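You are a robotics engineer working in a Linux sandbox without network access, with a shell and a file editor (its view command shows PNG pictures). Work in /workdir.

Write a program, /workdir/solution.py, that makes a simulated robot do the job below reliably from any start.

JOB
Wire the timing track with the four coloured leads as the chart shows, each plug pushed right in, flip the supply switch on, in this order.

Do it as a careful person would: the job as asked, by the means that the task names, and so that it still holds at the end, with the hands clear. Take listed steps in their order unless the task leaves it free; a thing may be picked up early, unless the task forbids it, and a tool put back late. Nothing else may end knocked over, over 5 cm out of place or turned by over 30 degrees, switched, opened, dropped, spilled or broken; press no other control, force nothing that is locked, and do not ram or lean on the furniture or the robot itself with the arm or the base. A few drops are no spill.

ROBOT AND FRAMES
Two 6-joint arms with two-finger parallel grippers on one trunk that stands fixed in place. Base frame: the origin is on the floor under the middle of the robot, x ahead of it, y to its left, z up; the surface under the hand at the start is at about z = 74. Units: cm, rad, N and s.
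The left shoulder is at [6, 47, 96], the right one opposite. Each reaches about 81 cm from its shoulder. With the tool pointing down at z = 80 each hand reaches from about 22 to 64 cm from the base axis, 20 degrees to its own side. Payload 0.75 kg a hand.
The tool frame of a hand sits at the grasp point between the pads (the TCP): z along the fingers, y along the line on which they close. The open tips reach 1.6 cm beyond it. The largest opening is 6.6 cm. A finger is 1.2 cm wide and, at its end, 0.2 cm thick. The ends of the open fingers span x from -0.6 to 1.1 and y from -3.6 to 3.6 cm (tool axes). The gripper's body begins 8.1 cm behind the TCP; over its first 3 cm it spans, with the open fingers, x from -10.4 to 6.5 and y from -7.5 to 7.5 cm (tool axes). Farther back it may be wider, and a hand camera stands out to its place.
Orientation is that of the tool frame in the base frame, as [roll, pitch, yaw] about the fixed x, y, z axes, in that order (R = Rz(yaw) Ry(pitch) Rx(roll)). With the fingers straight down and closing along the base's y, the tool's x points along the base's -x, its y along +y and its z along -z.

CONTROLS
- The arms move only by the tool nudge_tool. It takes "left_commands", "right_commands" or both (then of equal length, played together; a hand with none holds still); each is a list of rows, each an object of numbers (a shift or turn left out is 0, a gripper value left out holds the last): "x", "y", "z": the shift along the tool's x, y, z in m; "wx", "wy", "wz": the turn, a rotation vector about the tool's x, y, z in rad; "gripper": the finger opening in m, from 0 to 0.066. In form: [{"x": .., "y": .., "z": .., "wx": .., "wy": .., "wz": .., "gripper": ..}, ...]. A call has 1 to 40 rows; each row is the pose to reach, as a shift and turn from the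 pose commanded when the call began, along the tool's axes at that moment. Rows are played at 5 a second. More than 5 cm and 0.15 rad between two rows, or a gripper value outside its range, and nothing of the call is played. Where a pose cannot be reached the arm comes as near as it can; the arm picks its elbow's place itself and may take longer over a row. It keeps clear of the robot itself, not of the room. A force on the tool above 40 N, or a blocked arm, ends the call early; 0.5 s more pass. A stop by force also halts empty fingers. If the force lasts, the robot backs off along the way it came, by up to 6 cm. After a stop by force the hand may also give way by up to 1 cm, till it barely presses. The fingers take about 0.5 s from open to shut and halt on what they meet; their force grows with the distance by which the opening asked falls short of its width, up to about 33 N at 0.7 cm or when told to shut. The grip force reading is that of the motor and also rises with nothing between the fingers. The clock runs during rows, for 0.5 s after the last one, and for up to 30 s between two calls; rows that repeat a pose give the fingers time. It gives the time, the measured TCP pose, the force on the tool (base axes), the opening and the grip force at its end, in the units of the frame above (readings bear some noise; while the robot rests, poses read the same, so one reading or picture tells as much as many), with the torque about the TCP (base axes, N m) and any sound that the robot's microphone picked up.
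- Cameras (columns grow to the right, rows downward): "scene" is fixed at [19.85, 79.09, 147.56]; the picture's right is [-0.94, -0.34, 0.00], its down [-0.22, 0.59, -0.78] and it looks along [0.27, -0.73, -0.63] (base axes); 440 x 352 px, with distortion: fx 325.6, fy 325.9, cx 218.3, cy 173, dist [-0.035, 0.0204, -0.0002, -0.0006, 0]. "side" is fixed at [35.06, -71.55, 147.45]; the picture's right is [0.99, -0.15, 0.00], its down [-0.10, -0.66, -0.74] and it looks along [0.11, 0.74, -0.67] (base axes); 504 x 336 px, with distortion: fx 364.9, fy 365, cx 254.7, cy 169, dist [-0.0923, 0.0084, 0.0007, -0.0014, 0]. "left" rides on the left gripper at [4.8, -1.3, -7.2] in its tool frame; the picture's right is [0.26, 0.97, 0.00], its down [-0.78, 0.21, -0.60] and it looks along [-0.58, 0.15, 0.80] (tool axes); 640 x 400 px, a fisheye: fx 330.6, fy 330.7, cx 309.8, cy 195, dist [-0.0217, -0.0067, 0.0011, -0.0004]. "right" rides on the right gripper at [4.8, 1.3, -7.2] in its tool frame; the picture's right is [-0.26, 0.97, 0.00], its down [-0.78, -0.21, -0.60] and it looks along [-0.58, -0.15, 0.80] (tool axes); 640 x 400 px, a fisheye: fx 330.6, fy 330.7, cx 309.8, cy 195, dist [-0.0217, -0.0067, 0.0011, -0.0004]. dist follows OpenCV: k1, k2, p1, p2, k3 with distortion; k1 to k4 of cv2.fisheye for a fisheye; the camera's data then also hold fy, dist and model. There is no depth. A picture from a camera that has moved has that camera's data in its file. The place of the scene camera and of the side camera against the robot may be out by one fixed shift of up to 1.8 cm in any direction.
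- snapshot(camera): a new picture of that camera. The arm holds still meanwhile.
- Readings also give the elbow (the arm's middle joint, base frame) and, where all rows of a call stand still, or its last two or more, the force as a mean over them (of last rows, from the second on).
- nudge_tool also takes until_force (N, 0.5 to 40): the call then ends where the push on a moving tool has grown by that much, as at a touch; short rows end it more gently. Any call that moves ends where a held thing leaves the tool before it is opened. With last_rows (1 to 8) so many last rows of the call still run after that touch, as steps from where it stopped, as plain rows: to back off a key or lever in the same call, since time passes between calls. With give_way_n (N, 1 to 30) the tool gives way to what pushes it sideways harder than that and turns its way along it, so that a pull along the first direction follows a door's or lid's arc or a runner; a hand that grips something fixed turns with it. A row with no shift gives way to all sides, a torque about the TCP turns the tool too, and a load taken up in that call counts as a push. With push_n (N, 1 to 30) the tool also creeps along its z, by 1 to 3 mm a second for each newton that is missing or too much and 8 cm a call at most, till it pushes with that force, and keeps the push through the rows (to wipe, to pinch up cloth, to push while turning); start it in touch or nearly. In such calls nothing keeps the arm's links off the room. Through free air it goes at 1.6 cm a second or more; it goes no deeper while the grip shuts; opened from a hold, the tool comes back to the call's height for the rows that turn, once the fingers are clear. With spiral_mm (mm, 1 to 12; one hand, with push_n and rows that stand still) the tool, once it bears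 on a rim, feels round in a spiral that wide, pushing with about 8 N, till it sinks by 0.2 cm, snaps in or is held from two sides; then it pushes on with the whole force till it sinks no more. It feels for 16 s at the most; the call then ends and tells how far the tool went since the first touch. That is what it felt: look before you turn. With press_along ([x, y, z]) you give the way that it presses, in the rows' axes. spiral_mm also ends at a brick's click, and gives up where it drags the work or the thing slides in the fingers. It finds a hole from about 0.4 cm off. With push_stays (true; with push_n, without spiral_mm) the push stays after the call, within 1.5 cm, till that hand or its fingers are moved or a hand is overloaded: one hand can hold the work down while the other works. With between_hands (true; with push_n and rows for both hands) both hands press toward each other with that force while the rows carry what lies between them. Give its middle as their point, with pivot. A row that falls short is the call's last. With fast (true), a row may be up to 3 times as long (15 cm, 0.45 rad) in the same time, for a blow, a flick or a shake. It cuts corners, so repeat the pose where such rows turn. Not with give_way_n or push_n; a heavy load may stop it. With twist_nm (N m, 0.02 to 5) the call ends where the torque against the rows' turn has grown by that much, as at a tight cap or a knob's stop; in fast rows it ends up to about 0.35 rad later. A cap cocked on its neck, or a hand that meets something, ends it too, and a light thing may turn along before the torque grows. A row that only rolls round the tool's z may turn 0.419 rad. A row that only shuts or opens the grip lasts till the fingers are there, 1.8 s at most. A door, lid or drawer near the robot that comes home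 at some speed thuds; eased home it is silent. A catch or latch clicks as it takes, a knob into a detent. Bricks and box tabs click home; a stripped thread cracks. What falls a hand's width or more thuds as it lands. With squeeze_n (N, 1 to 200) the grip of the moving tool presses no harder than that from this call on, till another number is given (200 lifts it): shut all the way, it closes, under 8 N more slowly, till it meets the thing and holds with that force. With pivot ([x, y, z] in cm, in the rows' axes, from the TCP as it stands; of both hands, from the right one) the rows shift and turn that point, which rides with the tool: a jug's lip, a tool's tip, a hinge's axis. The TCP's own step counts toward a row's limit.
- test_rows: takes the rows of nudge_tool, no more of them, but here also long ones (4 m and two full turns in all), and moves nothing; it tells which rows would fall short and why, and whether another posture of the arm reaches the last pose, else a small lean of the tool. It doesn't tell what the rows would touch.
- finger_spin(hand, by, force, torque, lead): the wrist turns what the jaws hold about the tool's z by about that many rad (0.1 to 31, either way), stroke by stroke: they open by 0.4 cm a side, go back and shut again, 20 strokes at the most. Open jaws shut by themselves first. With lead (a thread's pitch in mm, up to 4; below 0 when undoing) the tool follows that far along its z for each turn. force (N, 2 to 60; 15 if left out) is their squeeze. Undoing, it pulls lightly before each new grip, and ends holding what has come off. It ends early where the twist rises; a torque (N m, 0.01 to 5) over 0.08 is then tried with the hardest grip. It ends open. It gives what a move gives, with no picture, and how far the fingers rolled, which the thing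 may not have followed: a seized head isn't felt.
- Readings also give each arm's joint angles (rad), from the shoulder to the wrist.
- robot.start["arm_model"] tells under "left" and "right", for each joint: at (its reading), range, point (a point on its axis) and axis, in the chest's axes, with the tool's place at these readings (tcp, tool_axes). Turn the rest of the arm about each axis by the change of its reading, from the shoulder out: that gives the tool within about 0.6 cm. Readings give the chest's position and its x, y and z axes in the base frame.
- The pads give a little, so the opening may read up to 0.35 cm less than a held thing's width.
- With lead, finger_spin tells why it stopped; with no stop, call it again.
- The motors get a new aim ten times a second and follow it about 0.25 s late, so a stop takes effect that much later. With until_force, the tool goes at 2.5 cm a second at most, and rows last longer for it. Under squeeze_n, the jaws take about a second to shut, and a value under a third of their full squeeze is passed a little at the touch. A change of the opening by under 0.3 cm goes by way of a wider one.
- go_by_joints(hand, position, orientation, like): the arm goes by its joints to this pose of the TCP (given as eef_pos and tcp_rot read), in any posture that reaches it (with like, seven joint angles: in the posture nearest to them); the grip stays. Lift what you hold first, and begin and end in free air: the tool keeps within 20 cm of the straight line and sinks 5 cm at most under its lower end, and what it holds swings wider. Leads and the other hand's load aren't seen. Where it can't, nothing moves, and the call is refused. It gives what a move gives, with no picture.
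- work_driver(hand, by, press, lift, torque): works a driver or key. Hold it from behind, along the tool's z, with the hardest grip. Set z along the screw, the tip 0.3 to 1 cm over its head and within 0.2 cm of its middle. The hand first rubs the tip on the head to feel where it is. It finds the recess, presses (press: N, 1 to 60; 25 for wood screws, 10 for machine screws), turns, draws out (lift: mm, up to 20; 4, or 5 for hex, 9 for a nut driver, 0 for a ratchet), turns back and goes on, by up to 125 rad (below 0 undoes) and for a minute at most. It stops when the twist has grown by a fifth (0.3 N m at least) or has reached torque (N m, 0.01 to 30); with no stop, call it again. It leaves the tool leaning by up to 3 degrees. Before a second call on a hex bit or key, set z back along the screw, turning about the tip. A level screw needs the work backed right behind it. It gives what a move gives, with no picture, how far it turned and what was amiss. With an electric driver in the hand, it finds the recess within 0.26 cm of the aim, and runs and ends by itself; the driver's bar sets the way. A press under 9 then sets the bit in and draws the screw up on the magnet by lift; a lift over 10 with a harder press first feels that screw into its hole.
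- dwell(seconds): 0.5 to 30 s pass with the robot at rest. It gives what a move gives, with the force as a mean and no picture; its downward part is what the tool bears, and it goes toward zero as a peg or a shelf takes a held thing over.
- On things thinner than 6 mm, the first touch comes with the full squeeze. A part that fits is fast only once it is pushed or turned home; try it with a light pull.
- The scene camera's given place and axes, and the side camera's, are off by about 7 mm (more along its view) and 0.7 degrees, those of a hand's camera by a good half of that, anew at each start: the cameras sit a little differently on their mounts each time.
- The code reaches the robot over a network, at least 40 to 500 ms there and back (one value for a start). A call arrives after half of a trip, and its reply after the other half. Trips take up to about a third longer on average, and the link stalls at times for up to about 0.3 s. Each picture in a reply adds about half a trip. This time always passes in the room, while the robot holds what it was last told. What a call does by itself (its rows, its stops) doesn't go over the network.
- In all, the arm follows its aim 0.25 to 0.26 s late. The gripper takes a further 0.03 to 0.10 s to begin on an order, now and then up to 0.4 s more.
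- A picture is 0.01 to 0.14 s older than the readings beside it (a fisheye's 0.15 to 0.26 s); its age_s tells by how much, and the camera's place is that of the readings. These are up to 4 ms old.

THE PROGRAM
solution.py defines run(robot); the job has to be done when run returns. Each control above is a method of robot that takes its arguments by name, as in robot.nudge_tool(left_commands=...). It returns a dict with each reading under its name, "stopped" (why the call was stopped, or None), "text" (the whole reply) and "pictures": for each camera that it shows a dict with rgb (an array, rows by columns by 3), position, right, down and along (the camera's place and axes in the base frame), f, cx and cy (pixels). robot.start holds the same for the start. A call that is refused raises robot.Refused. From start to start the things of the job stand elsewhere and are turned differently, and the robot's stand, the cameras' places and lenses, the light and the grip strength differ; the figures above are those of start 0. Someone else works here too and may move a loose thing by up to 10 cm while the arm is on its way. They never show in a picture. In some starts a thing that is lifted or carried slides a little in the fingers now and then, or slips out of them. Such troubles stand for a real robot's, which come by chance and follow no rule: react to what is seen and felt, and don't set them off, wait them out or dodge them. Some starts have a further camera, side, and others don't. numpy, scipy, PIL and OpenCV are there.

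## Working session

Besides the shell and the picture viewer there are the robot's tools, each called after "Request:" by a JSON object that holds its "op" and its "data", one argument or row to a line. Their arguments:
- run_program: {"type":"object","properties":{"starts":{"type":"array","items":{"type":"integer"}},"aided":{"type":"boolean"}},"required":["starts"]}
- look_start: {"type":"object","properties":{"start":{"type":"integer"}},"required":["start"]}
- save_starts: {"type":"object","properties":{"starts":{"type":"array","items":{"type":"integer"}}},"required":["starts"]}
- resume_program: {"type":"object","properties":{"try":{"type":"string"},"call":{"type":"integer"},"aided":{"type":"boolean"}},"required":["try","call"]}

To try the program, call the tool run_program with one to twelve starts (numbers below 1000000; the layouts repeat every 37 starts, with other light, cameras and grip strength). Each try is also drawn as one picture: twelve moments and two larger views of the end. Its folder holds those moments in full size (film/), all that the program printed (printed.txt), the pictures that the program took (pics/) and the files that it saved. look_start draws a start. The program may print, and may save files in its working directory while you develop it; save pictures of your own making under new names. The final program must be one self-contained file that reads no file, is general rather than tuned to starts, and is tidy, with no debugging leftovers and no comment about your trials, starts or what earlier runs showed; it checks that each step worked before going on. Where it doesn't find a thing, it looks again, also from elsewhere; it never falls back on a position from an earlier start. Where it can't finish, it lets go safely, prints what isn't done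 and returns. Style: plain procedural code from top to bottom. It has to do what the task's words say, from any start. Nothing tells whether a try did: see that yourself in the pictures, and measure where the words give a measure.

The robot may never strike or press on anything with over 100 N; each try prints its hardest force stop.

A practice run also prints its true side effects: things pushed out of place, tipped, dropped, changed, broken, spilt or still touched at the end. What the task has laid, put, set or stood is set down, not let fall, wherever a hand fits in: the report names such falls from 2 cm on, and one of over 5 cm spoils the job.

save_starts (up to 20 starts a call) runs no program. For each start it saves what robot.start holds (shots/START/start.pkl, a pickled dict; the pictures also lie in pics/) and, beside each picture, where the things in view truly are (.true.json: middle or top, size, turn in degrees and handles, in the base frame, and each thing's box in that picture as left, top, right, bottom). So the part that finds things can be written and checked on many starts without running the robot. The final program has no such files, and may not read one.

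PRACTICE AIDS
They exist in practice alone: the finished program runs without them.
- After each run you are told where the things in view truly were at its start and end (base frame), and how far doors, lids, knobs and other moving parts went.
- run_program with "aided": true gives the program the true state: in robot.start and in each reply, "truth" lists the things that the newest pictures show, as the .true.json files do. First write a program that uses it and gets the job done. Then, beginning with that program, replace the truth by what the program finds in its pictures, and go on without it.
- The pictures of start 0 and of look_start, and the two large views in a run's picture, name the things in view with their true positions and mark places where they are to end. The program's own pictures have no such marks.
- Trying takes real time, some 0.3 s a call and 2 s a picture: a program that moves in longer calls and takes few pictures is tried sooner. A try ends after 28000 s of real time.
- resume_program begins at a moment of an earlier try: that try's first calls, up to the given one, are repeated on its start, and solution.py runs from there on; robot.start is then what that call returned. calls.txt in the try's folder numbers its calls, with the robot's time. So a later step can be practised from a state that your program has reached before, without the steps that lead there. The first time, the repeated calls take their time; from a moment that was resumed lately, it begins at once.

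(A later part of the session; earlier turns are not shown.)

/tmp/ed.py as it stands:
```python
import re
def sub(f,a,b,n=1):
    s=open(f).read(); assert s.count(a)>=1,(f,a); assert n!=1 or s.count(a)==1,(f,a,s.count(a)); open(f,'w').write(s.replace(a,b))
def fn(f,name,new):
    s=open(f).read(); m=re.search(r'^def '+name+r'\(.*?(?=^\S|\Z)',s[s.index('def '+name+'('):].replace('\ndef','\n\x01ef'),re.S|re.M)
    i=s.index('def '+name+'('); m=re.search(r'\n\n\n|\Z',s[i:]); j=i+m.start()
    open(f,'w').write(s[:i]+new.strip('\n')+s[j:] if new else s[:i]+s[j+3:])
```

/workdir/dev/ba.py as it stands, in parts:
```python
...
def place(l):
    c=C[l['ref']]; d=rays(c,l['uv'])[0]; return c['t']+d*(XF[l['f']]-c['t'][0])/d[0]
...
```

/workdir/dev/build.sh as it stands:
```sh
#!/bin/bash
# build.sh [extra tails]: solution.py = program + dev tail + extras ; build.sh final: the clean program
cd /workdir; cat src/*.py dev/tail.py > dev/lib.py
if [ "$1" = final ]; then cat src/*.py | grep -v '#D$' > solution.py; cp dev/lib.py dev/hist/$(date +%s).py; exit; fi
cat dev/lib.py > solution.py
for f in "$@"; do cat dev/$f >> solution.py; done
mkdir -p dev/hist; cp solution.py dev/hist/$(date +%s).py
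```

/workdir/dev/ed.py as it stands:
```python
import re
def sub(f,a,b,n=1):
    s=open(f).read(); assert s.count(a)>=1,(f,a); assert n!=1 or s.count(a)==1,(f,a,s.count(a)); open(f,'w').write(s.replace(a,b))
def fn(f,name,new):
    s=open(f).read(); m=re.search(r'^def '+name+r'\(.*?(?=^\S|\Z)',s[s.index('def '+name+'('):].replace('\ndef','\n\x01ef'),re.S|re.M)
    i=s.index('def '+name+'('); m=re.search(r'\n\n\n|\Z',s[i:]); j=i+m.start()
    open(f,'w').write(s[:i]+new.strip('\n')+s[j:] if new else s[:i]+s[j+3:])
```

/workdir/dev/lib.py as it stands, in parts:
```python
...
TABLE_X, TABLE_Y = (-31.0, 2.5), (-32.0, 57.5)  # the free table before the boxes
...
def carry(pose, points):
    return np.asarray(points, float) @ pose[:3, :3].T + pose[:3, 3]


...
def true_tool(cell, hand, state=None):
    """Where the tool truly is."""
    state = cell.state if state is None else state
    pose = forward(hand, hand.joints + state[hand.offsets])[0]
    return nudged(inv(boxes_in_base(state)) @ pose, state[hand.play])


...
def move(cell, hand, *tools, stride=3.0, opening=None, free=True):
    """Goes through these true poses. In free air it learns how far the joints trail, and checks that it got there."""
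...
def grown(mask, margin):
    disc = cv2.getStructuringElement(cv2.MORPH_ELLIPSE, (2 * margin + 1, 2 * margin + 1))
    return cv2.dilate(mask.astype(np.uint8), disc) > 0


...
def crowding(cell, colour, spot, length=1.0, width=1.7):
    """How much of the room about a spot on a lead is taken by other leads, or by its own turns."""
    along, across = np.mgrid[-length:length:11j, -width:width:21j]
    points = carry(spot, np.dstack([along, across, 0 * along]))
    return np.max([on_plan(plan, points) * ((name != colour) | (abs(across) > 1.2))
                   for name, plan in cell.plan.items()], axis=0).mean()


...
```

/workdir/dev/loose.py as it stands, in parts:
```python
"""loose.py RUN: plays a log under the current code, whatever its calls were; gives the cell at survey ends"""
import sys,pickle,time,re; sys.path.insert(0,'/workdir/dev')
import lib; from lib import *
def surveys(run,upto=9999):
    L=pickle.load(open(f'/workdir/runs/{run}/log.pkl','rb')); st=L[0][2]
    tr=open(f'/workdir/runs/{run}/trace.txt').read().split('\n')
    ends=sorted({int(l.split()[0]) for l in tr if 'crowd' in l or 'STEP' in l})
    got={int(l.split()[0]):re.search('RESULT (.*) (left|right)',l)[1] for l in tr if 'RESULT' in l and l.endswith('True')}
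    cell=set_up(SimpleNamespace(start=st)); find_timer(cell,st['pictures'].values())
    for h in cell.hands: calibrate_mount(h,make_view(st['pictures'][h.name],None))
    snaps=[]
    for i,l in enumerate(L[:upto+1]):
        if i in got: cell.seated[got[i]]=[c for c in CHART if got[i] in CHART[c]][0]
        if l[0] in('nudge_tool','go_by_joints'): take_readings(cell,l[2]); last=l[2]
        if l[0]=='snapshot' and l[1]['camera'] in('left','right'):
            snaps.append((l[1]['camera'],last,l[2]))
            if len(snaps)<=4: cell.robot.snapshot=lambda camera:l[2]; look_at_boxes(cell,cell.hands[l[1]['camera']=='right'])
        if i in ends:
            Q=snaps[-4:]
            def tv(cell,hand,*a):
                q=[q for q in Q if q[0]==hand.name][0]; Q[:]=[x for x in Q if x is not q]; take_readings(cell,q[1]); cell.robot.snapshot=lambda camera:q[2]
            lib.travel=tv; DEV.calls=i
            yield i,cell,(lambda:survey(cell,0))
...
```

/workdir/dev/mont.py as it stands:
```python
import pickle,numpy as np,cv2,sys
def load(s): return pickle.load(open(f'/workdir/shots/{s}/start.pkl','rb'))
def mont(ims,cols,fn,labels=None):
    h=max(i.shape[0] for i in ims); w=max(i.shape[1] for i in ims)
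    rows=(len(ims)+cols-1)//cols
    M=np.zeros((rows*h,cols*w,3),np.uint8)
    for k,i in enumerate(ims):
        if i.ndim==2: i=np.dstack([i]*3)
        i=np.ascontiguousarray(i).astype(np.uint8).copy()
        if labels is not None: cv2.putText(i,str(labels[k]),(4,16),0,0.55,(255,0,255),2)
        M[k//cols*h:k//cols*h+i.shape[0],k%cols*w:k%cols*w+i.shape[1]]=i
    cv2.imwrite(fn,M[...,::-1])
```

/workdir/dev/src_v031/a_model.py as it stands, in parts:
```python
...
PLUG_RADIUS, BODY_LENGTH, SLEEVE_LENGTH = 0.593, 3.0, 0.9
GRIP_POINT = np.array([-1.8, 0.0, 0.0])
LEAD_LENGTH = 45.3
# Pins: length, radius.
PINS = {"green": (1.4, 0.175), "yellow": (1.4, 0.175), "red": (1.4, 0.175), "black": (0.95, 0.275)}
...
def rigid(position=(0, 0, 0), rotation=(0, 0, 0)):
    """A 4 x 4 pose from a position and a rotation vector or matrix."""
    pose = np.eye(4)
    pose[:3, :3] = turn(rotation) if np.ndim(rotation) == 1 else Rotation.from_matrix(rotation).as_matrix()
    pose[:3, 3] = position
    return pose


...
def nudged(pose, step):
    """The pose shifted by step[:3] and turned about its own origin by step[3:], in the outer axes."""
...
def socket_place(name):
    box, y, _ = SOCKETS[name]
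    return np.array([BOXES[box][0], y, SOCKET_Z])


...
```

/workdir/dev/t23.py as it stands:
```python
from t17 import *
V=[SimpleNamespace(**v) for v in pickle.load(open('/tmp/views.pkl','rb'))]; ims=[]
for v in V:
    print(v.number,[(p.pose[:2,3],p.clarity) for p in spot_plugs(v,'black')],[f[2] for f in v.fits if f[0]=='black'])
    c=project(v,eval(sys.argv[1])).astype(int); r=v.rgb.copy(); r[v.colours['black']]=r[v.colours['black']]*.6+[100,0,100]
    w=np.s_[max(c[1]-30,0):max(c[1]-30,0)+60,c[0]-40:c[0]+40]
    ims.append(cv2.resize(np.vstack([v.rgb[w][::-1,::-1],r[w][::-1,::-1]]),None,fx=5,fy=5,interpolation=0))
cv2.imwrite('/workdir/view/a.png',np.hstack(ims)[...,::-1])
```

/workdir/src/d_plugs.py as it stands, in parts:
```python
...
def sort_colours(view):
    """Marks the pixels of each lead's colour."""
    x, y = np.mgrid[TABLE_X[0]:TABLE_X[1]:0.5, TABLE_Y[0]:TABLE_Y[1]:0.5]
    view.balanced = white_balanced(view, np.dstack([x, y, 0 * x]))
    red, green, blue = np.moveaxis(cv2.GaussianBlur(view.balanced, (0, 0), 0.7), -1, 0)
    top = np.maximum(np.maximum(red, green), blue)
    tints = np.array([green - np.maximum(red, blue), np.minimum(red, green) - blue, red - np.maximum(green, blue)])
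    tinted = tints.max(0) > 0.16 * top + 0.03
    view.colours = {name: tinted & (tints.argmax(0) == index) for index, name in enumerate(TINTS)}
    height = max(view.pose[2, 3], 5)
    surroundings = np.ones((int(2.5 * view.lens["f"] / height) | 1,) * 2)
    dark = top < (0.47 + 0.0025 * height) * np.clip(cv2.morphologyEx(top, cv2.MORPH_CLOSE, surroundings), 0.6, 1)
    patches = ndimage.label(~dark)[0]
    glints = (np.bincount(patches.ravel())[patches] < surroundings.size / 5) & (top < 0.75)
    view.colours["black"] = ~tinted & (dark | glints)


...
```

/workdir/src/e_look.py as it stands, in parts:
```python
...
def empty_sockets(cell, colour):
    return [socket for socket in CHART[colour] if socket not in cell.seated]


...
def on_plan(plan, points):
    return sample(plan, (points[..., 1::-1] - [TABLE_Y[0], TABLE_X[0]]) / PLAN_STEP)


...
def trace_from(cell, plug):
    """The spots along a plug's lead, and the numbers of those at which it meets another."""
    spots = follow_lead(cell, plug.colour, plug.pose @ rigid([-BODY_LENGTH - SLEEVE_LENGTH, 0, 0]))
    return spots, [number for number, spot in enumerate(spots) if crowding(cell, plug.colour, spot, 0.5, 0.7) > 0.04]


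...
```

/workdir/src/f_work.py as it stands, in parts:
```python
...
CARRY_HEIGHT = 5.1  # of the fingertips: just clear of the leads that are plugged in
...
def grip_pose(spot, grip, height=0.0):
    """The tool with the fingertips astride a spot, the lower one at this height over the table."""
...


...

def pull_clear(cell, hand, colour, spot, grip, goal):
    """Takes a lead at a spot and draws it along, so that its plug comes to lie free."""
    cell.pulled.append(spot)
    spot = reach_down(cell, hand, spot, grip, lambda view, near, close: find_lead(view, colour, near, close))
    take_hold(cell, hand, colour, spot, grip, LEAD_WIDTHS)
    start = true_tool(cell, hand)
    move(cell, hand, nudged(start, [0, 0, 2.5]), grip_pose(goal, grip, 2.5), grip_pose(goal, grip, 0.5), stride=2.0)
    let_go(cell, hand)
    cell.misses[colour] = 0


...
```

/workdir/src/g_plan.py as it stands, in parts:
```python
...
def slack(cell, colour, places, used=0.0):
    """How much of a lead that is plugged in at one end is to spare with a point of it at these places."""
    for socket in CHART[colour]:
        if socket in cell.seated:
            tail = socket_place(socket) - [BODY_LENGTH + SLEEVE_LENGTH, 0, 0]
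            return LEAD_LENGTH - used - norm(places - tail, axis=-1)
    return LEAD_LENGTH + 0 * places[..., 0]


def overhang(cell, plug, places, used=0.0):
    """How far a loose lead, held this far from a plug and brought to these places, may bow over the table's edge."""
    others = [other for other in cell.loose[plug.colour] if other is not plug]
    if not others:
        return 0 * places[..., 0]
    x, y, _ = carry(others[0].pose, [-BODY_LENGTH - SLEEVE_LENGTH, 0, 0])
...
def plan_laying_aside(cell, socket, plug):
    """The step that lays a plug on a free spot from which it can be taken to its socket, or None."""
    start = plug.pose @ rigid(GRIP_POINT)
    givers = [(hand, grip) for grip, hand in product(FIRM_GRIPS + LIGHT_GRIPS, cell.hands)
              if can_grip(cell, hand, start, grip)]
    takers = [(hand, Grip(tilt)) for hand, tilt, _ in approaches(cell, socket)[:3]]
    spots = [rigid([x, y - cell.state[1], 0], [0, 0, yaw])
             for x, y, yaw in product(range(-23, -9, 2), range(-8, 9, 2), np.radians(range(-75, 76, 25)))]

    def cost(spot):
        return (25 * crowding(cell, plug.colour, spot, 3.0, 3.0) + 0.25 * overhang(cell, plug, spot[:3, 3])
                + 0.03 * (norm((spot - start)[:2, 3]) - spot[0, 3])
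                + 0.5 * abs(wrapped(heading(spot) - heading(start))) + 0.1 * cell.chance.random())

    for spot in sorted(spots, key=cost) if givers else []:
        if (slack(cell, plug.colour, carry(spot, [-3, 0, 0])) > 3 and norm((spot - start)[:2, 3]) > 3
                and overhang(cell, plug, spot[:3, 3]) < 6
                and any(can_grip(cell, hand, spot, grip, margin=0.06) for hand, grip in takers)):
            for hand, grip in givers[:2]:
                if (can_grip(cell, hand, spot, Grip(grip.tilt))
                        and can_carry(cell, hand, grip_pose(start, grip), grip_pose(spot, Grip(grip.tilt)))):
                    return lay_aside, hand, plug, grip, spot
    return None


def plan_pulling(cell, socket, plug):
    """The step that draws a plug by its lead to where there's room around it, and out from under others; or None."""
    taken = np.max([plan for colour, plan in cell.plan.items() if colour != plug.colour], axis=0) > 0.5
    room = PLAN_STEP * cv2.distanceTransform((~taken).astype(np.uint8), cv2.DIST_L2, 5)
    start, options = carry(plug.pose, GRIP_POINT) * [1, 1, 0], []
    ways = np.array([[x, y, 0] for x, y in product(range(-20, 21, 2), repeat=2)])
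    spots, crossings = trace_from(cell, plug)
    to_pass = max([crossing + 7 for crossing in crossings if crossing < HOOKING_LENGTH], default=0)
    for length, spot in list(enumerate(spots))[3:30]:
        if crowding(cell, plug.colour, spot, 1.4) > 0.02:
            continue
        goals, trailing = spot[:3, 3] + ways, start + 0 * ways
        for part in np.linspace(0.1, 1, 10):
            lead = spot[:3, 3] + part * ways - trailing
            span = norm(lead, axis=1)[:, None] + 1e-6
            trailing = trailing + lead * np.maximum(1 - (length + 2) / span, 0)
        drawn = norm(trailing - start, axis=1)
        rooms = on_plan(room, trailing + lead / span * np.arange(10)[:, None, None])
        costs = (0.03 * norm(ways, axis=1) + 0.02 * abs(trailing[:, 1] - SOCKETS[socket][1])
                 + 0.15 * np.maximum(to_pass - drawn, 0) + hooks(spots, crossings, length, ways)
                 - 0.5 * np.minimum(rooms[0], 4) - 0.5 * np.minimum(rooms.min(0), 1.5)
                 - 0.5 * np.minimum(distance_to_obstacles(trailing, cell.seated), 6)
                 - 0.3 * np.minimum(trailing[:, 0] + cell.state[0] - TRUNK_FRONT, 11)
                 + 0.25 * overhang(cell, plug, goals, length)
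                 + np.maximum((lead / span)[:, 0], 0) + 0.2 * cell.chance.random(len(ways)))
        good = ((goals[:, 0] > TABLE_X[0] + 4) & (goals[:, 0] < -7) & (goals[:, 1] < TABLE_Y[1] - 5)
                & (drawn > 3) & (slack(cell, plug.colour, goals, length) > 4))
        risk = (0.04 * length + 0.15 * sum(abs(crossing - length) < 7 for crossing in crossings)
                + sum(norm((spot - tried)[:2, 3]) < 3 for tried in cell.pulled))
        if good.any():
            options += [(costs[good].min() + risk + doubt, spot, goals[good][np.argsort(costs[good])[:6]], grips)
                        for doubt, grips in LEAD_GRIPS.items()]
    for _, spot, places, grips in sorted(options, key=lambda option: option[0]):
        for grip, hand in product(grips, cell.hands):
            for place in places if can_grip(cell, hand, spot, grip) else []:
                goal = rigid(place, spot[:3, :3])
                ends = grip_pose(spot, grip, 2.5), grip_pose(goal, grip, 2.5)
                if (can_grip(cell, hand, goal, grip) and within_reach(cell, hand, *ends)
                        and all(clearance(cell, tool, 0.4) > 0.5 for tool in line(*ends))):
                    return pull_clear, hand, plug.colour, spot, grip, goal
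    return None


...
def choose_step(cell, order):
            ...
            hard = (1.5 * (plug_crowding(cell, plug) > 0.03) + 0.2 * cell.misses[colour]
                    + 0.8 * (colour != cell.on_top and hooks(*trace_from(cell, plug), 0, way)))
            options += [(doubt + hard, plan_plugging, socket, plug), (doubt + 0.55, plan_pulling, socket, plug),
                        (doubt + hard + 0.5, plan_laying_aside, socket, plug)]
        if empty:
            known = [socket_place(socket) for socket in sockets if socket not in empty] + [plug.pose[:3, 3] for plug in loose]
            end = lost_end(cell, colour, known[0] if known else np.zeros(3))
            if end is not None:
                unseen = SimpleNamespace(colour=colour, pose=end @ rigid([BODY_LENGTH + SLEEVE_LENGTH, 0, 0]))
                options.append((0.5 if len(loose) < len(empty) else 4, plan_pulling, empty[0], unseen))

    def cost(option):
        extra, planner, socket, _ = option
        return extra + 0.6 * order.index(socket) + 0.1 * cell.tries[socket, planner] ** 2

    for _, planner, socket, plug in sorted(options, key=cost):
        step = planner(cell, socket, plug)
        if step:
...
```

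```bash
cd /workdir/src; python3 - <<'E'
import sys; sys.path.insert(0,'/workdir/dev')
from ed import *
sub('d_plugs.py','''    patches = ndimage.label(~dark)[0]
    glints = (np.bincount(patches.ravel())[patches] < surroundings.size / 5) & (top < 0.75)
''','''    margin = round(0.35 * view.lens["f"] / height)
    glints = ~grown(~grown(dark & ~tinted & ~view.hidden, margin), margin) & (top < 0.75)
''')
sub('g_plan.py','''    to_pass = max(''','''    unseen = 0 if plug.clarity else max(slack(cell, plug.colour, spots[-1][:3, 3], len(spots)), 0)
    to_pass = max(''')
sub('g_plan.py','slack(cell, plug.colour, goals, length) > 4','slack(cell, plug.colour, goals, unseen + length) > 4')
sub('g_plan.py','''    return LEAD_LENGTH + 0 * places[..., 0]
''','''    return LEAD_LENGTH + 0 * places[..., 0]


def fenced(cell, colour, start, goals):
    """Whether the straight ways to these goals cross another lead that hangs between its two sockets."""
    plan = sum(plan * (name != colour and not empty_sockets(cell, name)) for name, plan in cell.plan.items())
    return on_plan(plan, np.linspace(start, goals, 100)).max(0) > 0.4
''')
sub('g_plan.py','''                 + 0.25 * overhang(cell, plug, goals, length)
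''','''                 + 0.25 * overhang(cell, plug, goals, length) + fenced(cell, plug.colour, spot[:3, 3], goals)
''')
sub('g_plan.py','''                ends = grip_pose(spot, grip, 2.5), grip_pose(goal, grip, 2.5)
''','''                height = CARRY_HEIGHT if fenced(cell, plug.colour, spot[:3, 3], place[None]).any() else 2.5
                ends = grip_pose(spot, grip, height), grip_pose(goal, grip, height)
''')
sub('g_plan.py','return pull_clear, hand, plug.colour, spot, grip, goal','return pull_clear, hand, plug.colour, spot, grip, goal, height')
sub('g_plan.py','''                unseen = SimpleNamespace(colour=colour, pose=end @ rigid([BODY_LENGTH + SLEEVE_LENGTH, 0, 0]))
''','''                unseen = SimpleNamespace(colour=colour, pose=end @ rigid(-PLUG_TAIL), clarity=0)
''')
sub('g_plan.py','''            tail = socket_place(socket) - [BODY_LENGTH + SLEEVE_LENGTH, 0, 0]
            return LEAD_LENGTH - used - norm(places - tail, axis=-1)
''','''            return LEAD_LENGTH - used - norm(places - socket_place(socket) - PLUG_TAIL, axis=-1)
''')
sub('g_plan.py','[-BODY_LENGTH - SLEEVE_LENGTH, 0, 0]','PLUG_TAIL')
sub('e_look.py','rigid([-BODY_LENGTH - SLEEVE_LENGTH, 0, 0])','rigid(PLUG_TAIL)')
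sub('a_model.py','''LEAD_LENGTH = 45.3
''','''PLUG_TAIL = np.array([-BODY_LENGTH - SLEEVE_LENGTH, 0.0, 0.0])
LEAD_LENGTH = 45.3
''')
sub('f_work.py','''def pull_clear(cell, hand, colour, spot, grip, goal):
    """Takes a lead at a spot and draws it along, so that its plug comes to lie free."""''','''def pull_clear(cell, hand, colour, spot, grip, goal, height):
    """Takes a lead at a spot and draws it along at a height, so that its plug comes to lie free."""''')
sub('f_work.py','''    start = true_tool(cell, hand)
    move(cell, hand, nudged(start, [0, 0, 2.5]), grip_pose(goal, grip, 2.5), grip_pose(goal, grip, 0.5), stride=2.0)
''','''    raised = nudged(true_tool(cell, hand), [0, 0, height])
    move(cell, hand, raised, grip_pose(goal, grip, height), grip_pose(goal, grip, 0.5), stride=2.0)
''')
E
cd /workdir; dev/build.sh; cd dev; sed -i 's/^for v in V:/for v in V:\n    sort_colours(v); v.colours["black"]\&=~shadow(v,[np.array(list(product(*b.T))) for b in OBSTACLES])/' t23.py; python3 t23.py "[-1,-2,.6]" 2>/dev/null; sed -i 's/^def surveys(run,upto=9999):/def surveys(run,upto=9999):\n    if run<"035": lib.OVERVIEWS=lib.OVERVIEWS[-2:]/' loose.py; python3 loose.py 034_start232 | cut -c1-170 | grep -v '  t '
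```

```text
367 [(array([-0.46, -3.79]), np.float64(1.0024305701255798))] [np.float64(0.9444444444444444), np.float64(1.0)]
369 [(array([-0.66, -3.63]), np.float64(0.9747965812683106))] [np.float64(0.875), np.float64(0.875)]
387 [(array([-0.53, -3.9 ]), np.float64(0.958873164653778))] [np.float64(1.0)]
389 [(array([-0.68, -3.9 ]), np.float64(1.014708083205753))] [np.float64(0.9444444444444444)]
22 g[-10.  -0.]0.00 g[-2. 52.]0.00 b[-14.   1.]0.00 b[-25.  53.]0.00 r[-21. -11.]0.00 r[-15.  42.]0.00 y[-26.  -9.]0.00 y[-27.  44.]0.00
 22 STEP START plug_in left [ 0.35 -0.2   0.    2.3   0.  ] START -0.0
52 g[-10.   7.]0.00 b[-14.   1.]0.00 b[-25.  53.]0.00 r[-22. -11.]0.00 r[-15.  42.]0.00 y[-26.  -9.]0.00 y[-27.  44.]0.00
 52 STEP FINISH plug_in right [0.35 0.   0.   2.7  0.  ] FINISH 0.0
80 g[-10.   7.]0.00 b[-14.   1.]0.16 b[-24.  53.]0.00 r[-16.  29.]0.01 y[-27.  44.]0.00 y[-26.  -9.]0.00
 80 STEP 1 plug_in left [0.35 0.   0.   2.7  0.  ] 1 -0.0
112 b[-14.   1.]0.15 b[-24.  53.]0.00 r[-16.  29.]0.01 y[-27.  44.]0.00 y[-26.  -9.]0.00
112 STEP 2 pull_clear right [-13.03  -1.08   0.2 ] ypr [115.8   0.    0. ] [0.1  0.   0.   2.   0.08] [ -7.03 -13.08   0.2 ] ypr [115.8   0.    0. ] 2.5
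131 b[-13.   1.]0.03 b[-25.  53.]0.00 r[-16.  15.]0.20 y[-26.  -9.]0.00 y[-27.  44.]0.01
131 STEP 2 pull_clear right [-15.69   1.52   0.2 ] ypr [74.6  0.   0. ] [0.1  0.   0.   2.   0.08] [-21.69  -8.48   0.2 ] ypr [74.6  0.   0. ] 2.5
162 b[-23.  42.]0.00 r[-15.  16.]0.09 y[-27.  44.]0.00 y[-26.  -9.]0.00
162 STEP 2 pull_clear right [-16.08   3.21   0.2 ] ypr [78.8  0.   0. ] [0.1  0.   0.   2.   0.08] [-24.08  -4.79   0.2 ] ypr [78.8  0.   0. ] 2.5
183 b[-23.  37.]0.00 r[-19.   6.]0.04 y[-27.  44.]0.00 y[-26.  -9.]0.01
183 STEP DC IN plug_in left [0.35 0.   0.   2.7  0.  ] DC IN -0.5585053606381855
202 b[-23.  37.]0.00 r[-19.   1.]0.00 y[-27.  44.]0.00 y[-26.  -9.]0.00
202 STEP 2 lay_aside right [0.35 0.   0.   2.7  0.  ] [-11.    18.99   0.  ] ypr [50.  0.  0.]
222 b[-23.  37.]0.00 r[-16.  16.]0.00 y[-26.  -9.]0.00 y[-27.  44.]0.00
222 STEP 2 plug_in left [0.35 0.   0.   2.7  0.  ] 2 -0.13962634015954636
253 b[-22.  37.]0.00 y[-26.  -9.]0.00 y[-27.  44.]0.00
253 STEP DC IN plug_in left [0.35 0.   0.   2.7  0.  ] DC IN -0.5585053606381855
283 y[-26.  -9.]0.00 y[-27.  44.]0.00
283 STEP SPLIT plug_in left [0.35 0.   0.   2.7  0.  ] SPLIT -0.0
313 y[-26.  -2.]0.00
313 STEP 3 pull_clear right [-23.68   4.58   0.2 ] ypr [-104.9    0.     0. ] [0.1  0.   3.14 2.   0.08] [-25.68  20.58   0.2 ] ypr [-104.9    0.     0. ] 2.5
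369 y[-24.  -1.]0.00
369 STEP 3 plug_in left [0.35 0.2  0.   2.3  0.  ] 3 -0.2792526803190927
393 y[-24.  -2.]0.00
393 STEP 3 plug_in left [0.35 0.2  0.   2.3  0.  ] 3 -0.2792526803190927
433 y[-24.  -1.]0.00
433 STEP 3 plug_in left [0.35 0.2  0.   2.3  0.  ] 3 -0.2792526803190927
453 y[-24.  -1.]0.00
453 STEP 3 lay_aside right [0.35 0.   0.   2.7  0.  ] [-19.     4.99   0.  ] ypr [-75.   0.   0.]
486 y[-24.  -1.]0.00
486 STEP 3 pull_clear left [-23.17   8.49   0.2 ] ypr [-87.5   0.    0. ] [0.1  0.   0.   2.   0.08] [-19.17  28.49   0.2 ] ypr [-87.5   0.    0. ] 2.5
516 y[-24.  -1.]0.00
516 STEP 3 pull_clear right [-23.1    5.42   0.2 ] ypr [-96.5   0.    0. ] [0.1  0.   0.   2.   0.08] [-25.1   11.42   0.2 ] ypr [-96.5   0.    0. ] 2.5
537 y[-28.  15.]0.00
537 STEP 3 lay_aside left [0.35 0.   0.   2.7  0.  ] [-19.    18.99   0.  ] ypr [-75.   0.   0.]
['START', 'FINISH', '1', '2', 'DC OUT', 'DC IN', 'SPLIT', '3']
```

```bash
cd /workdir; dev/ss 034_start223; dev/ss 034_start228; dev/tr 034_start223 0 600 'STEP|plug black' | cut -c1-170; dev/tr 034_start228 198 213
```

```text
== 034_start223 26:START.l 57:FINISH.r 85:1/pull.l 107:1/pull.l 129:1.l 158:2/pull.l 178:2.l 209:DC IN/pull.l 229:DC IN/pull.l 249:DC OUT/pull.l 271:DC OUT/pull.l 291:DC OUT/pull.l 311:SPLIT.l 341:DC IN.l 372:DC OUT/pull.r 391:DC OUT.r 420:3/pull.r 441:3.l 490 END real 797 cpu 57 sim 935.00
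== 034_start228 26:START.l 55:FINISH.r 86:1.r 121:2/pull.r 144:2.r 179:DC OUT/pull.r 200:DC IN/pull.l 
    210 ['heard: thud']
 220:DC OUT/pull.r 244:DC OUT.r 280:SPLIT.l 311:DC IN.l 341:3.r 393 END real 586 cpu 38 sim 659.80
 26 plug black [-15.3 52.9 0.59] ypr [82.4 -0. -4.8] 1.18 crowd 0.00
 26 plug black [-21.36 0.25 0.59] ypr [-96.7 -0. -2.7] 1.17 crowd 0.00
 26 STEP START plug_in left [0.35 0. 0. 2.7 0.] START -0.0
 57 plug black [-15.38 53.1 0.59] ypr [84.2 0. 0.4] 1.18 crowd 0.00
 57 plug black [-21.05 0.29 0.59] ypr [-95.7 -0.1 4.9] 1.14 crowd 0.00
 57 STEP FINISH plug_in right [0.35 0. 0. 2.7 0.] FINISH 0.0
 85 plug black [-21.15 0.3 0.59] ypr [-97. -0. 2.2] 1.17 crowd 0.00
 85 plug black [-15.37 52.88 0.59] ypr [82.9 0. -4.9] 1.14 crowd 0.00
 85 STEP 1 pull_clear left [-9.94 13.38 0.2] ypr [-78. 0. 0.] [0.1 0. 0. 2. 0.08] [-7.94 29.38 0.2] ypr [-78. 0. 0.]
107 plug black [-21.34 0.48 0.59] ypr [-97.2 -0. -2.] 1.16 crowd 0.00
107 plug black [-16.32 53.22 0.59] ypr [68.6 -0. 5.6] 1.15 crowd 0.00
107 STEP 1 pull_clear left [-11.17 32.42 0.2] ypr [-72.9 0. 0.] [0.1 0. 0. 2. 0.08] [-19.17 48.42 0.2] ypr [-72.9 0. 0.]
129 plug black [-20.82 9.5 0.59] ypr [-90.3 0. 8.3] 1.17 crowd 0.00
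129 STEP 1 plug_in left [0.35 0. 0. 2.7 0.] 1 -0.0
158 plug black [-20.98 9.7 0.59] ypr [-89.3 -0.1 7.] 1.17 crowd 0.00
158 STEP 2 pull_clear left [-11.58 23.03 0.2] ypr [87.3 0. 0.] [0.1 0. 0. 2. 0.08] [-13.58 19.03 0.2] ypr [87.3 0. 0.]
178 plug black [-20.96 9.7 0.59] ypr [-88.7 -0.1 5.6] 1.17 crowd 0.00
178 STEP 2 plug_in left [0.35 0. 0. 2.7 0.] 2 -0.0
209 plug black [-21.04 9.9 0.59] ypr [-90.1 0. 8.8] 1.15 crowd 0.00
209 STEP DC IN pull_clear left [-18.28 53.88 0.2] ypr [87.8 0. 0.] [0.1 0. 0. 2. 0.08] [-22.28 51.88 0.2] ypr [87.8 0. 0.]
229 plug black [-21.06 9.9 0.59] ypr [-90. -0. 8.4] 1.16 crowd 0.00
229 STEP DC IN pull_clear left [-20.95 49.78 0.2] ypr [81.1 0. 0.] [0.1 0. 0. 2. 0.08] [-8.95 35.78 0.2] ypr [81.1 0. 0.]
249 plug black [-21.52 1.12 0.59] ypr [-80.9 0.1 -4.3] 1.17 crowd 0.09
249 plug black [-12.6 51.85 0.6] ypr [95.5 -0.2 -8.2] 1.14 crowd 0.00
249 STEP DC OUT pull_clear left [-20.61 18.21 0.2] ypr [-123.9 0. 0.] [0.1 0. 0. 2. 0.08] [-18.61 28.21 0.2] ypr [-123.9 0. 0.]
271 plug black [-16.2 52.23 0.59] ypr [147.2 -0.1 2.1] 1.18 crowd 0.00
271 plug black [-23.54 11.3 0.6] ypr [-95. -0.2 9.1] 1.12 crowd 0.14
271 STEP DC OUT pull_clear left [-17.92 26.56 0.2] ypr [-143.7 0. 0.] [0.1 0. 0. 2. 0.08] [-19.92 42.56 0.2] ypr [-143.7 0. 0.]
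291 plug black [-23.57 27.25 0.59] ypr [-141.6 -0.1 4.1] 1.17 crowd 0.06
291 plug black [-16.56 50.94 0.59] ypr [158.3 0. 1.3] 1.17 crowd 0.03
291 STEP DC OUT pull_clear left [-17.87 31.07 0.2] ypr [-155.9 0. 0.] [0.1 0. 0. 2. 0.08] [-19.87 11.07 0.2] ypr [-155.9 0. 0.]
311 plug black [-26.43 9.96 0.6] ypr [-163.5 -0.1 -3.3] 1.19 crowd 0.04
311 plug black [-15.16 52.68 0.59] ypr [120.4 0. -1.7] 1.15 crowd 0.00
311 STEP SPLIT plug_in left [0.35 0.2 0. 2.3 0.] SPLIT -0.0
341 plug black [-14.21 53.16 0.59] ypr [106.4 0. 3.9] 1.16 crowd 0.00
341 plug black [-23.83 11.04 0.59] ypr [-175.7 0.1 -3.5] 1.05 crowd 0.07
341 STEP DC IN plug_in left [0.35 0. 0. 2.7 0.] DC IN -0.2792526803190927
372 plug black [-21.12 9.71 0.6] ypr [166.1 -0. -4.8] 1.02 crowd 0.05
372 STEP DC OUT pull_clear right [-14.39 8.2 0.2] ypr [169. 0. 0.] [0.1 0. 0. 2. 0.08] [-16.39 -9.8 0.2] ypr [169. 0. 0.]
391 plug black [-23.56 -10.53 0.59] ypr [-172.3 -0.1 9.3] 1.18 crowd 0.00
391 STEP DC OUT plug_in right [0.35 0. 0. 2.7 0.] DC OUT 0.0
420 STEP 3 pull_clear right [-21.14 4.8 0.2] ypr [-132.8 0. 0.] [0.1 0. 3.14 2. 0.08] [-21.14 20.8 0.2] ypr [-132.8 0. 0.]
441 STEP 3 plug_in left [0.45 0. 0. 2.7 0.] 3 -0.0
198 loc 0 [] [0. 0. 0.] [0. 0. 0.]
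199 mv l 4 tip [-25.89 34.18 32.04] yaw -15 err [0.11 0.18 0.04] F [7. -9. 4.] w 6.56 
200 loc 0 [] [0. 0. 0.] [0. 0. 0.]
200 plug yellow [-15.55 -18.26 0.59] ypr [-82.2 0. -0.8] 1.20 crowd 0.00
200 plug yellow [-23.21 34.56 0.59] ypr [98.9 0. 2.1] 1.20 crowd 0.00
200 plug black [-16.62 11.5 0.59] ypr [-92.3 0. -0.7] 1.14 crowd 0.00
200 STEP DC IN pull_clear left [-15.09 41.12 0.2] ypr [95.6 0. 0.] [0.1 0. 0. 2. 0.08] [-13.09 25.12 0.2] ypr [95.6 0. 0.]
201 mv r 5 tip [-14.18 -11.09 29.] yaw 15 err [-0.03 -0.01 0.01] F [-7. -3. -4.] w 6.56 
202 mv l 20 tip [-15.05 39.65 6.93] yaw 95 err [-0.09 -0.06 -0.01] F [-5. 6. 1.] w 2.70 
203 loc 5 [] [-0.1 -0.08 -0.03] [0. 0.1 0.3]
203 sight [-15.21 41.11 0.2] ypr [97.7 0. 0.]
204 mv l 4 tip [-15.08 41.12 1.89] yaw 98 err [0.12 -0.07 0.03] F [1. -2. 4.] w 2.01 
205 loc 0 [] [0. 0. 0.] [0. 0. 0.]
205 sight [-15.18 41.11 0.2] ypr [98.6 0. 0.]
206 mv l 5 tip [-15.12 41.15 0.07] yaw 99 err [0.07 -0.04 0.27] F [-1. 1. 8.] w 2.00 
207 mv l 2 tip [-15.09 41.14 0.06] yaw 99 err [0.09 -0.04 0.51] F [-1. 1. 13.] w 1.93 
208 loc 0 [] [0. 0. 0.] [0. 0. 0.]
208 sight [-15.2 41.11 0.2] ypr [99.5 0. 0.]
208 miss [-0.06 -0.11 0.01]
209 mv l 5 tip [-15.1 41.12 0.09] yaw 99 err [-0.01 -0.02 0.03] F [-1. -0. -0.] w 0.18 
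210 mv l 13 tip [-12.86 25.95 0.35] yaw 96 err [0.21 0.71 -0.22] F [-6. 12. 4.] w 0.18 ['heard: thud']
211 mv l 5 tip [-12.91 26.05 0.39] yaw 96 err [-0.05 0.09 0.04] F [-6. 7. 1.] w 1.51 
212 mv l 6 tip [-12.9 25.46 6.11] yaw 96 err [-0.11 0.11 -0.24] F [1. -0. -5.] w 1.51 
213 mv l 19 tip [-16.47 34.04 31.87] yaw -15 err [-0. 0.02 -0.14] F [-0. -1. -5.] w 6.57 
```

```bash
cd /workdir; dev/tr 034_start228 170 200 'STEP|plug '; python3 dev/replay.py 034_start228 177,179,198,200 "0,0,640,400,1" raw; cp view/a.png view/c.png; python3 dev/replay.py 034_start223 101,103,123,125 "0,0,640,400,1" raw
```

```text
179 plug yellow [-23.08 34.59 0.59] ypr [98.4 0.1 -8.6] 1.20 crowd 0.00
179 plug yellow [-15.55 -18.3 0.59] ypr [-81.7 -0. -1.8] 1.20 crowd 0.00
179 plug black [-16.07 1.81 0.6] ypr [-87.9 -0.2 6.8] 1.15 crowd 0.08
179 plug black [-16.06 55.07 0.6] ypr [79.3 -0.2 -8.2] 1.13 crowd 0.00
179 STEP DC OUT pull_clear right [-16.47 8.7 0.2] ypr [-85.1 0. 0.] [0.1 0. 0. 2. 0.08] [-16.47 18.7 0.2] ypr [-85.1 0. 0.]
200 plug yellow [-15.55 -18.26 0.59] ypr [-82.2 0. -0.8] 1.20 crowd 0.00
200 plug yellow [-23.21 34.56 0.59] ypr [98.9 0. 2.1] 1.20 crowd 0.00
200 plug black [-16.62 11.5 0.59] ypr [-92.3 0. -0.7] 1.14 crowd 0.00
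200 STEP DC IN pull_clear left [-15.09 41.12 0.2] ypr [95.6 0. 0.] [0.1 0. 0. 2. 0.08] [-13.09 25.12 0.2] ypr [95.6 0. 0.]
```

View /workdir/view/c.png

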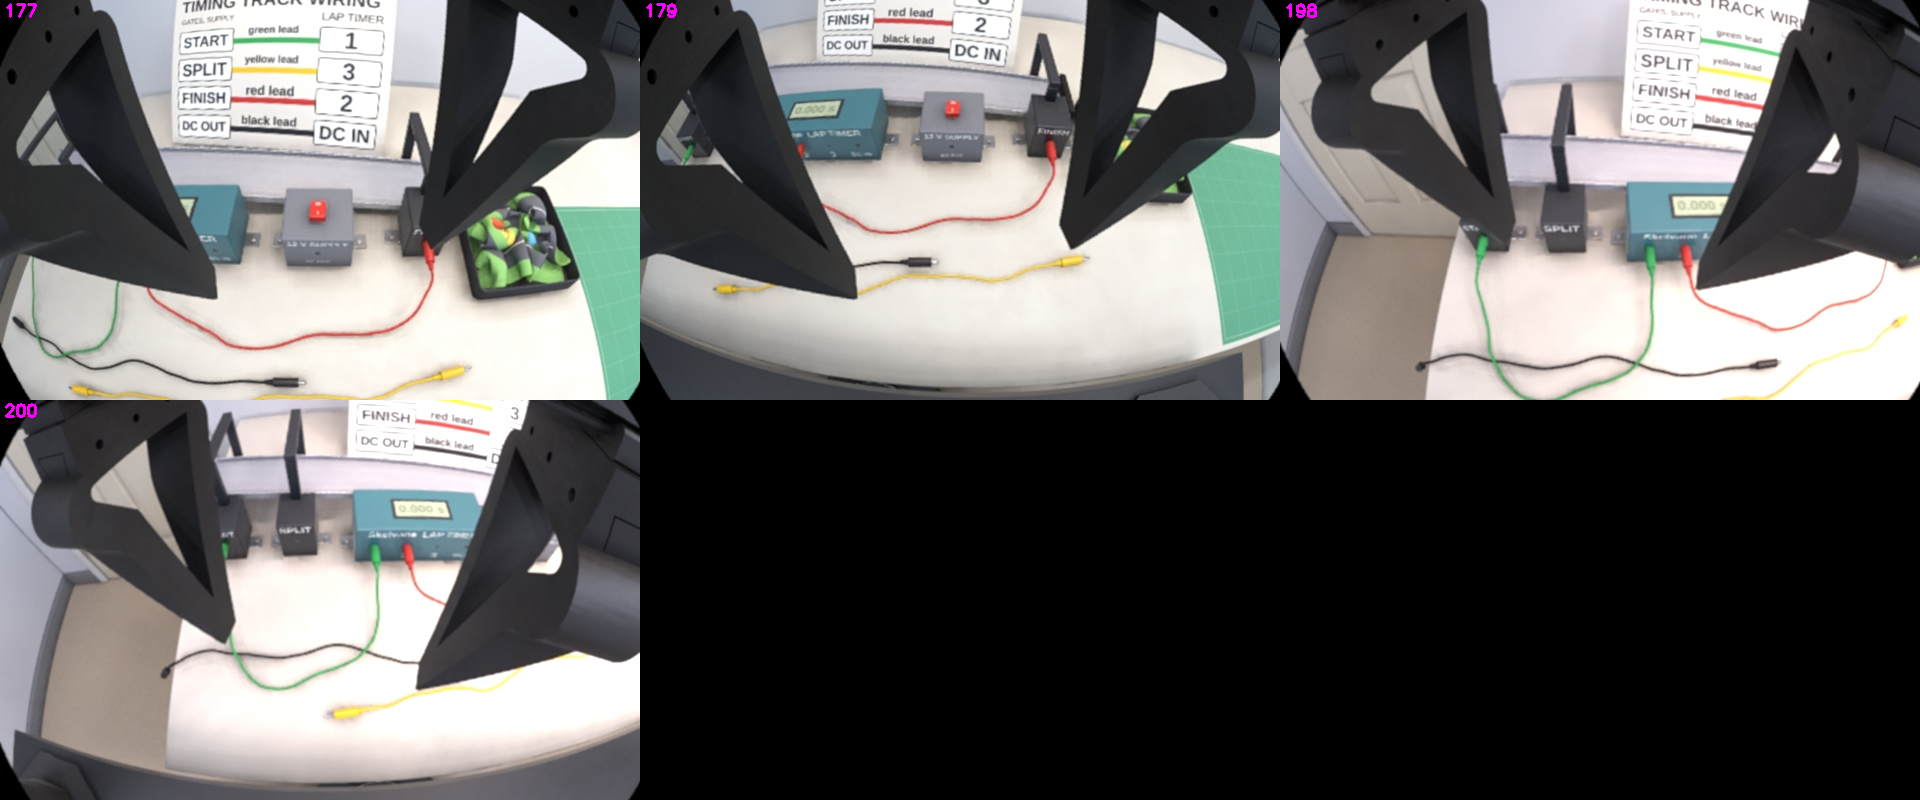

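View /workdir/view/a.png

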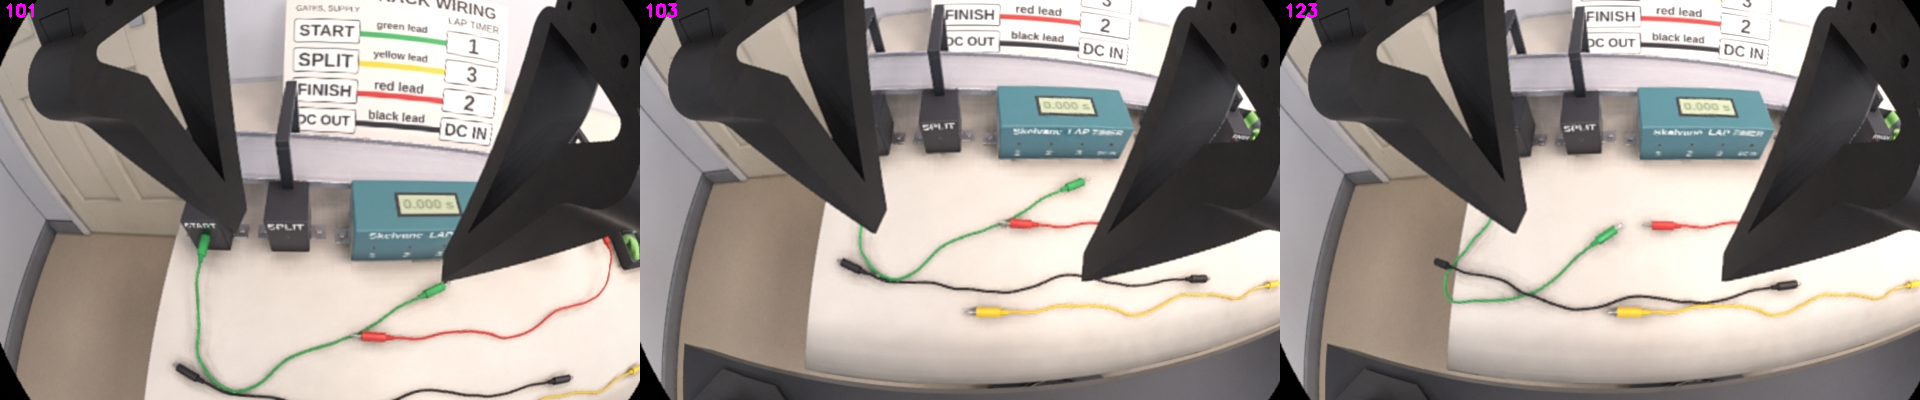

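```bash
cd /workdir/src; python3 - <<'E'
import sys; sys.path.insert(0,'/workdir/dev')
from ed import *
fn('g_plan.py','overhang','''def overhang(cell, plug, start, goals, used=0.0):
    """How far a loose lead, held this far from a plug and brought to these goals, may get over the table's edge.

    It bows out toward the robot or, being stiff, shoves its other plug along.
    """
    others = [other for other in cell.loose[plug.colour] if other is not plug]
    if not others:
        return 0 * goals[..., 0]
    x, y, _ = carry(others[0].pose, PLUG_TAIL)
    bow = 0.4 * np.sqrt(np.maximum((LEAD_LENGTH - used) ** 2 - (goals[..., 1] - y) ** 2, 0))
    shove = goals[..., 1] - start[1] - max(TABLE_Y[1] - 6 - y, 0)
    return np.maximum(TABLE_X[0] + 2 + bow - (goals[..., 0] + x) / 2, np.maximum(shove, 0))
''')
sub('g_plan.py','''        return (25 * crowding(cell, plug.colour, spot, 3.0, 3.0) + 0.25 * overhang(cell, plug, spot[:3, 3])
                + 0.03 * (norm((spot - start)[:2, 3]) - spot[0, 3])
''','''        return (25 * crowding(cell, plug.colour, spot, 3.0, 3.0) + 0.03 * (norm((spot - start)[:2, 3]) - spot[0, 3])
                + 0.25 * overhang(cell, plug, start[:3, 3], spot[:3, 3])
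''')
sub('g_plan.py','overhang(cell, plug, spot[:3, 3]) < 6','overhang(cell, plug, start[:3, 3], spot[:3, 3]) < 6')
sub('g_plan.py','''                 + 0.25 * overhang(cell, plug, goals, length) + fenced(cell, plug.colour, spot[:3, 3], goals)
''','''                 + 0.25 * over + 0.15 * np.maximum(goals[:, 1] + 20 - TABLE_Y[1], 0)
                 + fenced(cell, plug.colour, spot[:3, 3], goals)
''')
sub('g_plan.py','''        drawn = norm(trailing - start, axis=1)
''','''        drawn, over = norm(trailing - start, axis=1), overhang(cell, plug, spot[:3, 3], goals, length)
''')
sub('g_plan.py','& (drawn > 3) &','& (drawn > 3) & (over < 6) &')
E
cd /workdir; dev/build.sh; cd dev;  for r in 034_start228 034_start223 031_start177 031_start181; do python3 loose.py $r | cut -c1-150 | grep  'pull\|lay\|Error'; done
```

```text
121 STEP 2 pull_clear right [-9.69 23.21  0.2 ] ypr [79.4  0.   0. ] [0.1  0.   0.   2.   0.08] [-9.69 17.21  0.2 ] ypr [79.4  0.   0. ] 2.5
179 STEP DC OUT pull_clear right [-16.59   8.69   0.2 ] ypr [-84.9   0.    0. ] [0.1  0.   0.   2.   0.08] [-12.59  -7.31   0.2 ] ypr [-84.9   0.    0
200 STEP DC IN pull_clear left [-15.41  41.64   0.2 ] ypr [88.6  0.   0. ] [0.1  0.   0.   2.   0.08] [-13.41  23.64   0.2 ] ypr [88.6  0.   0. ] 5.1
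220 STEP DC OUT pull_clear right [-16.21   5.49   0.2 ] ypr [-90.9   0.    0. ] [0.1  0.25 3.14 1.6  0.08] [-26.21   9.49   0.2 ] ypr [-90.9   0.    0
244 STEP DC OUT lay_aside left [0.45 0.   0.   2.7  0.  ] [-15.    14.84   0.  ] ypr [0. 0. 0.]
 85 STEP 1 pull_clear left [-9.99 13.27  0.2 ] ypr [-78.7   0.    0. ] [0.1  0.   0.   2.   0.08] [-7.99 29.27  0.2 ] ypr [-78.7   0.    0. ] 2.5
107 STEP 1 pull_clear left [-6.75 24.42  0.2 ] ypr [-66.   0.   0.] [0.1  0.   0.   2.   0.08] [-14.75  38.42   0.2 ] ypr [-66.   0.   0.] 2.5
158 STEP 2 pull_clear left [-11.41  22.04   0.2 ] ypr [90.6  0.   0. ] [0.1  0.   0.   2.   0.08] [-11.41  18.04   0.2 ] ypr [90.6  0.   0. ] 2.5
209 STEP DC IN pull_clear left [-21.41  36.77   0.2 ] ypr [98.5  0.   0. ] [0.1  0.   0.   2.   0.08] [-7.41 22.77  0.2 ] ypr [98.5  0.   0. ] 2.5
229 STEP DC IN pull_clear left [-22.7   40.36   0.2 ] ypr [84.4  0.   0. ] [0.1  0.   0.   2.   0.08] [-22.7   36.36   0.2 ] ypr [84.4  0.   0. ] 2.5
249 STEP DC OUT pull_clear left [-21.49  16.45   0.2 ] ypr [-120.4    0.     0. ] [0.1  0.   0.   2.   0.08] [-11.49  20.45   0.2 ] ypr [-120.4    0. 
271 STEP DC OUT pull_clear left [-19.31  25.1    0.2 ] ypr [-131.4    0.     0. ] [0.1  0.   0.   2.   0.08] [-9.31 27.1   0.2 ] ypr [-131.4    0.    
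291 STEP DC OUT pull_clear left [-17.73  30.93   0.2 ] ypr [-156.3    0.     0. ] [0.1  0.   0.   2.   0.08] [-17.73  10.93   0.2 ] ypr [-156.3    0. 
372 STEP DC OUT pull_clear right [-13.63   8.08   0.2 ] ypr [172.9   0.    0. ] [0.1  0.   0.   2.   0.08] [-17.63  -9.92   0.2 ] ypr [172.9   0.    0
420 STEP 3 pull_clear right [-21.18   4.61   0.2 ] ypr [-132.9    0.     0. ] [0.1  0.   0.   2.   0.08] [-21.18  16.61   0.2 ] ypr [-132.9    0.     
125 STEP START lay_aside left [0.35 0.   0.   2.7  0.  ] [-15.    16.79   0.  ] ypr [75.  0.  0.]
144 STEP START pull_clear left [-14.21  22.09   0.2 ] ypr [89.6  0.   0. ] [0.1  0.   0.   2.   0.08] [-14.21  18.09   0.2 ] ypr [89.6  0.   0. ] 2.5
164 STEP 2 pull_clear right [-22.02   2.87   0.2 ] ypr [57.7  0.   0. ] [0.1  0.   0.   2.   0.08] [-10.02 -17.13   0.2 ] ypr [57.7  0.   0. ] 2.5
192 STEP START pull_clear left [-14.23  22.68   0.2 ] ypr [87.4  0.   0. ] [0.1  0.   0.   2.   0.08] [-16.23  18.68   0.2 ] ypr [87.4  0.   0. ] 2.5
221 STEP START lay_aside left [0.35 0.   0.   2.7  0.  ] [-11.    20.79   0.  ] ypr [75.  0.  0.]
250 STEP 1 pull_clear left [-12.7   17.67   0.2 ] ypr [-114.7    0.     0. ] [0.1  0.   0.   2.   0.08] [-18.7   33.67   0.2 ] ypr [-114.7    0.     0
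298 STEP SPLIT pull_clear left [-29.08  28.25   0.2 ] ypr [70.3  0.   0. ] [0.6  0.   2.39 2.7  0.48] [-13.08  18.25   0.2 ] ypr [70.3  0.   0. ] 2.5
330 STEP 3 lay_aside right [ 0.25 -0.3   0.    2.3   0.  ] [-17.     4.79   0.  ] ypr [-75.   0.   0.]
353 STEP 3 pull_clear left [-19.94  13.16   0.2 ] ypr [-69.9   0.    0. ] [0.1  0.   0.   2.   0.08] [-21.94  27.16   0.2 ] ypr [-69.9   0.    0. ] 2.
373 STEP 3 pull_clear left [-21.03  19.49   0.2 ] ypr [-72.3   0.    0. ] [0.1  0.   0.   2.   0.08] [-21.03  23.49   0.2 ] ypr [-72.3   0.    0. ] 2.
 51 STEP DC OUT pull_clear right [-19.36  10.7    0.2 ] ypr [-82.7   0.    0. ] [0.1  0.   0.   2.   0.08] [-9.36 -9.3   0.2 ] ypr [-82.7   0.    0. ]
 99 STEP 1 pull_clear left [-10.64  36.06   0.2 ] ypr [-85.   0.   0.] [0.1  0.   0.   2.   0.08] [-10.64  40.06   0.2 ] ypr [-85.   0.   0.] 2.5
119 STEP 1 pull_clear left [-12.01  36.67   0.2 ] ypr [-67.6   0.    0. ] [0.1  0.25 3.14 1.6  0.08] [-26.01  38.67   0.2 ] ypr [-67.6   0.    0. ] 2.
138 STEP 1 pull_clear left [-20.93  40.47   0.2 ] ypr [-54.4   0.    0. ] [0.1  0.   0.   2.   0.08] [-22.93  20.47   0.2 ] ypr [-54.4   0.    0. ] 2.
186 STEP DC IN pull_clear left [-17.19  26.79   0.2 ] ypr [92.  0.  0.] [0.1  0.   0.   2.   0.08] [-23.19  18.79   0.2 ] ypr [92.  0.  0.] 2.5
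264 STEP 2 pull_clear left [-13.3   21.98   0.2 ] ypr [81.6  0.   0. ] [0.1  0.   0.   2.   0.08] [-21.3   15.98   0.2 ] ypr [81.6  0.   0. ] 2.5
344 STEP 3 lay_aside right [ 0.35 -0.4   0.    2.3   0.  ] [-15.    5.2   0. ] ypr [-75.   0.   0.]
368 STEP 3 pull_clear left [-18.49  13.76   0.2 ] ypr [-59.8   0.    0. ] [0.1  0.   0.   2.   0.08] [-22.49  25.76   0.2 ] ypr [-59.8   0.    0. ] 2.
```

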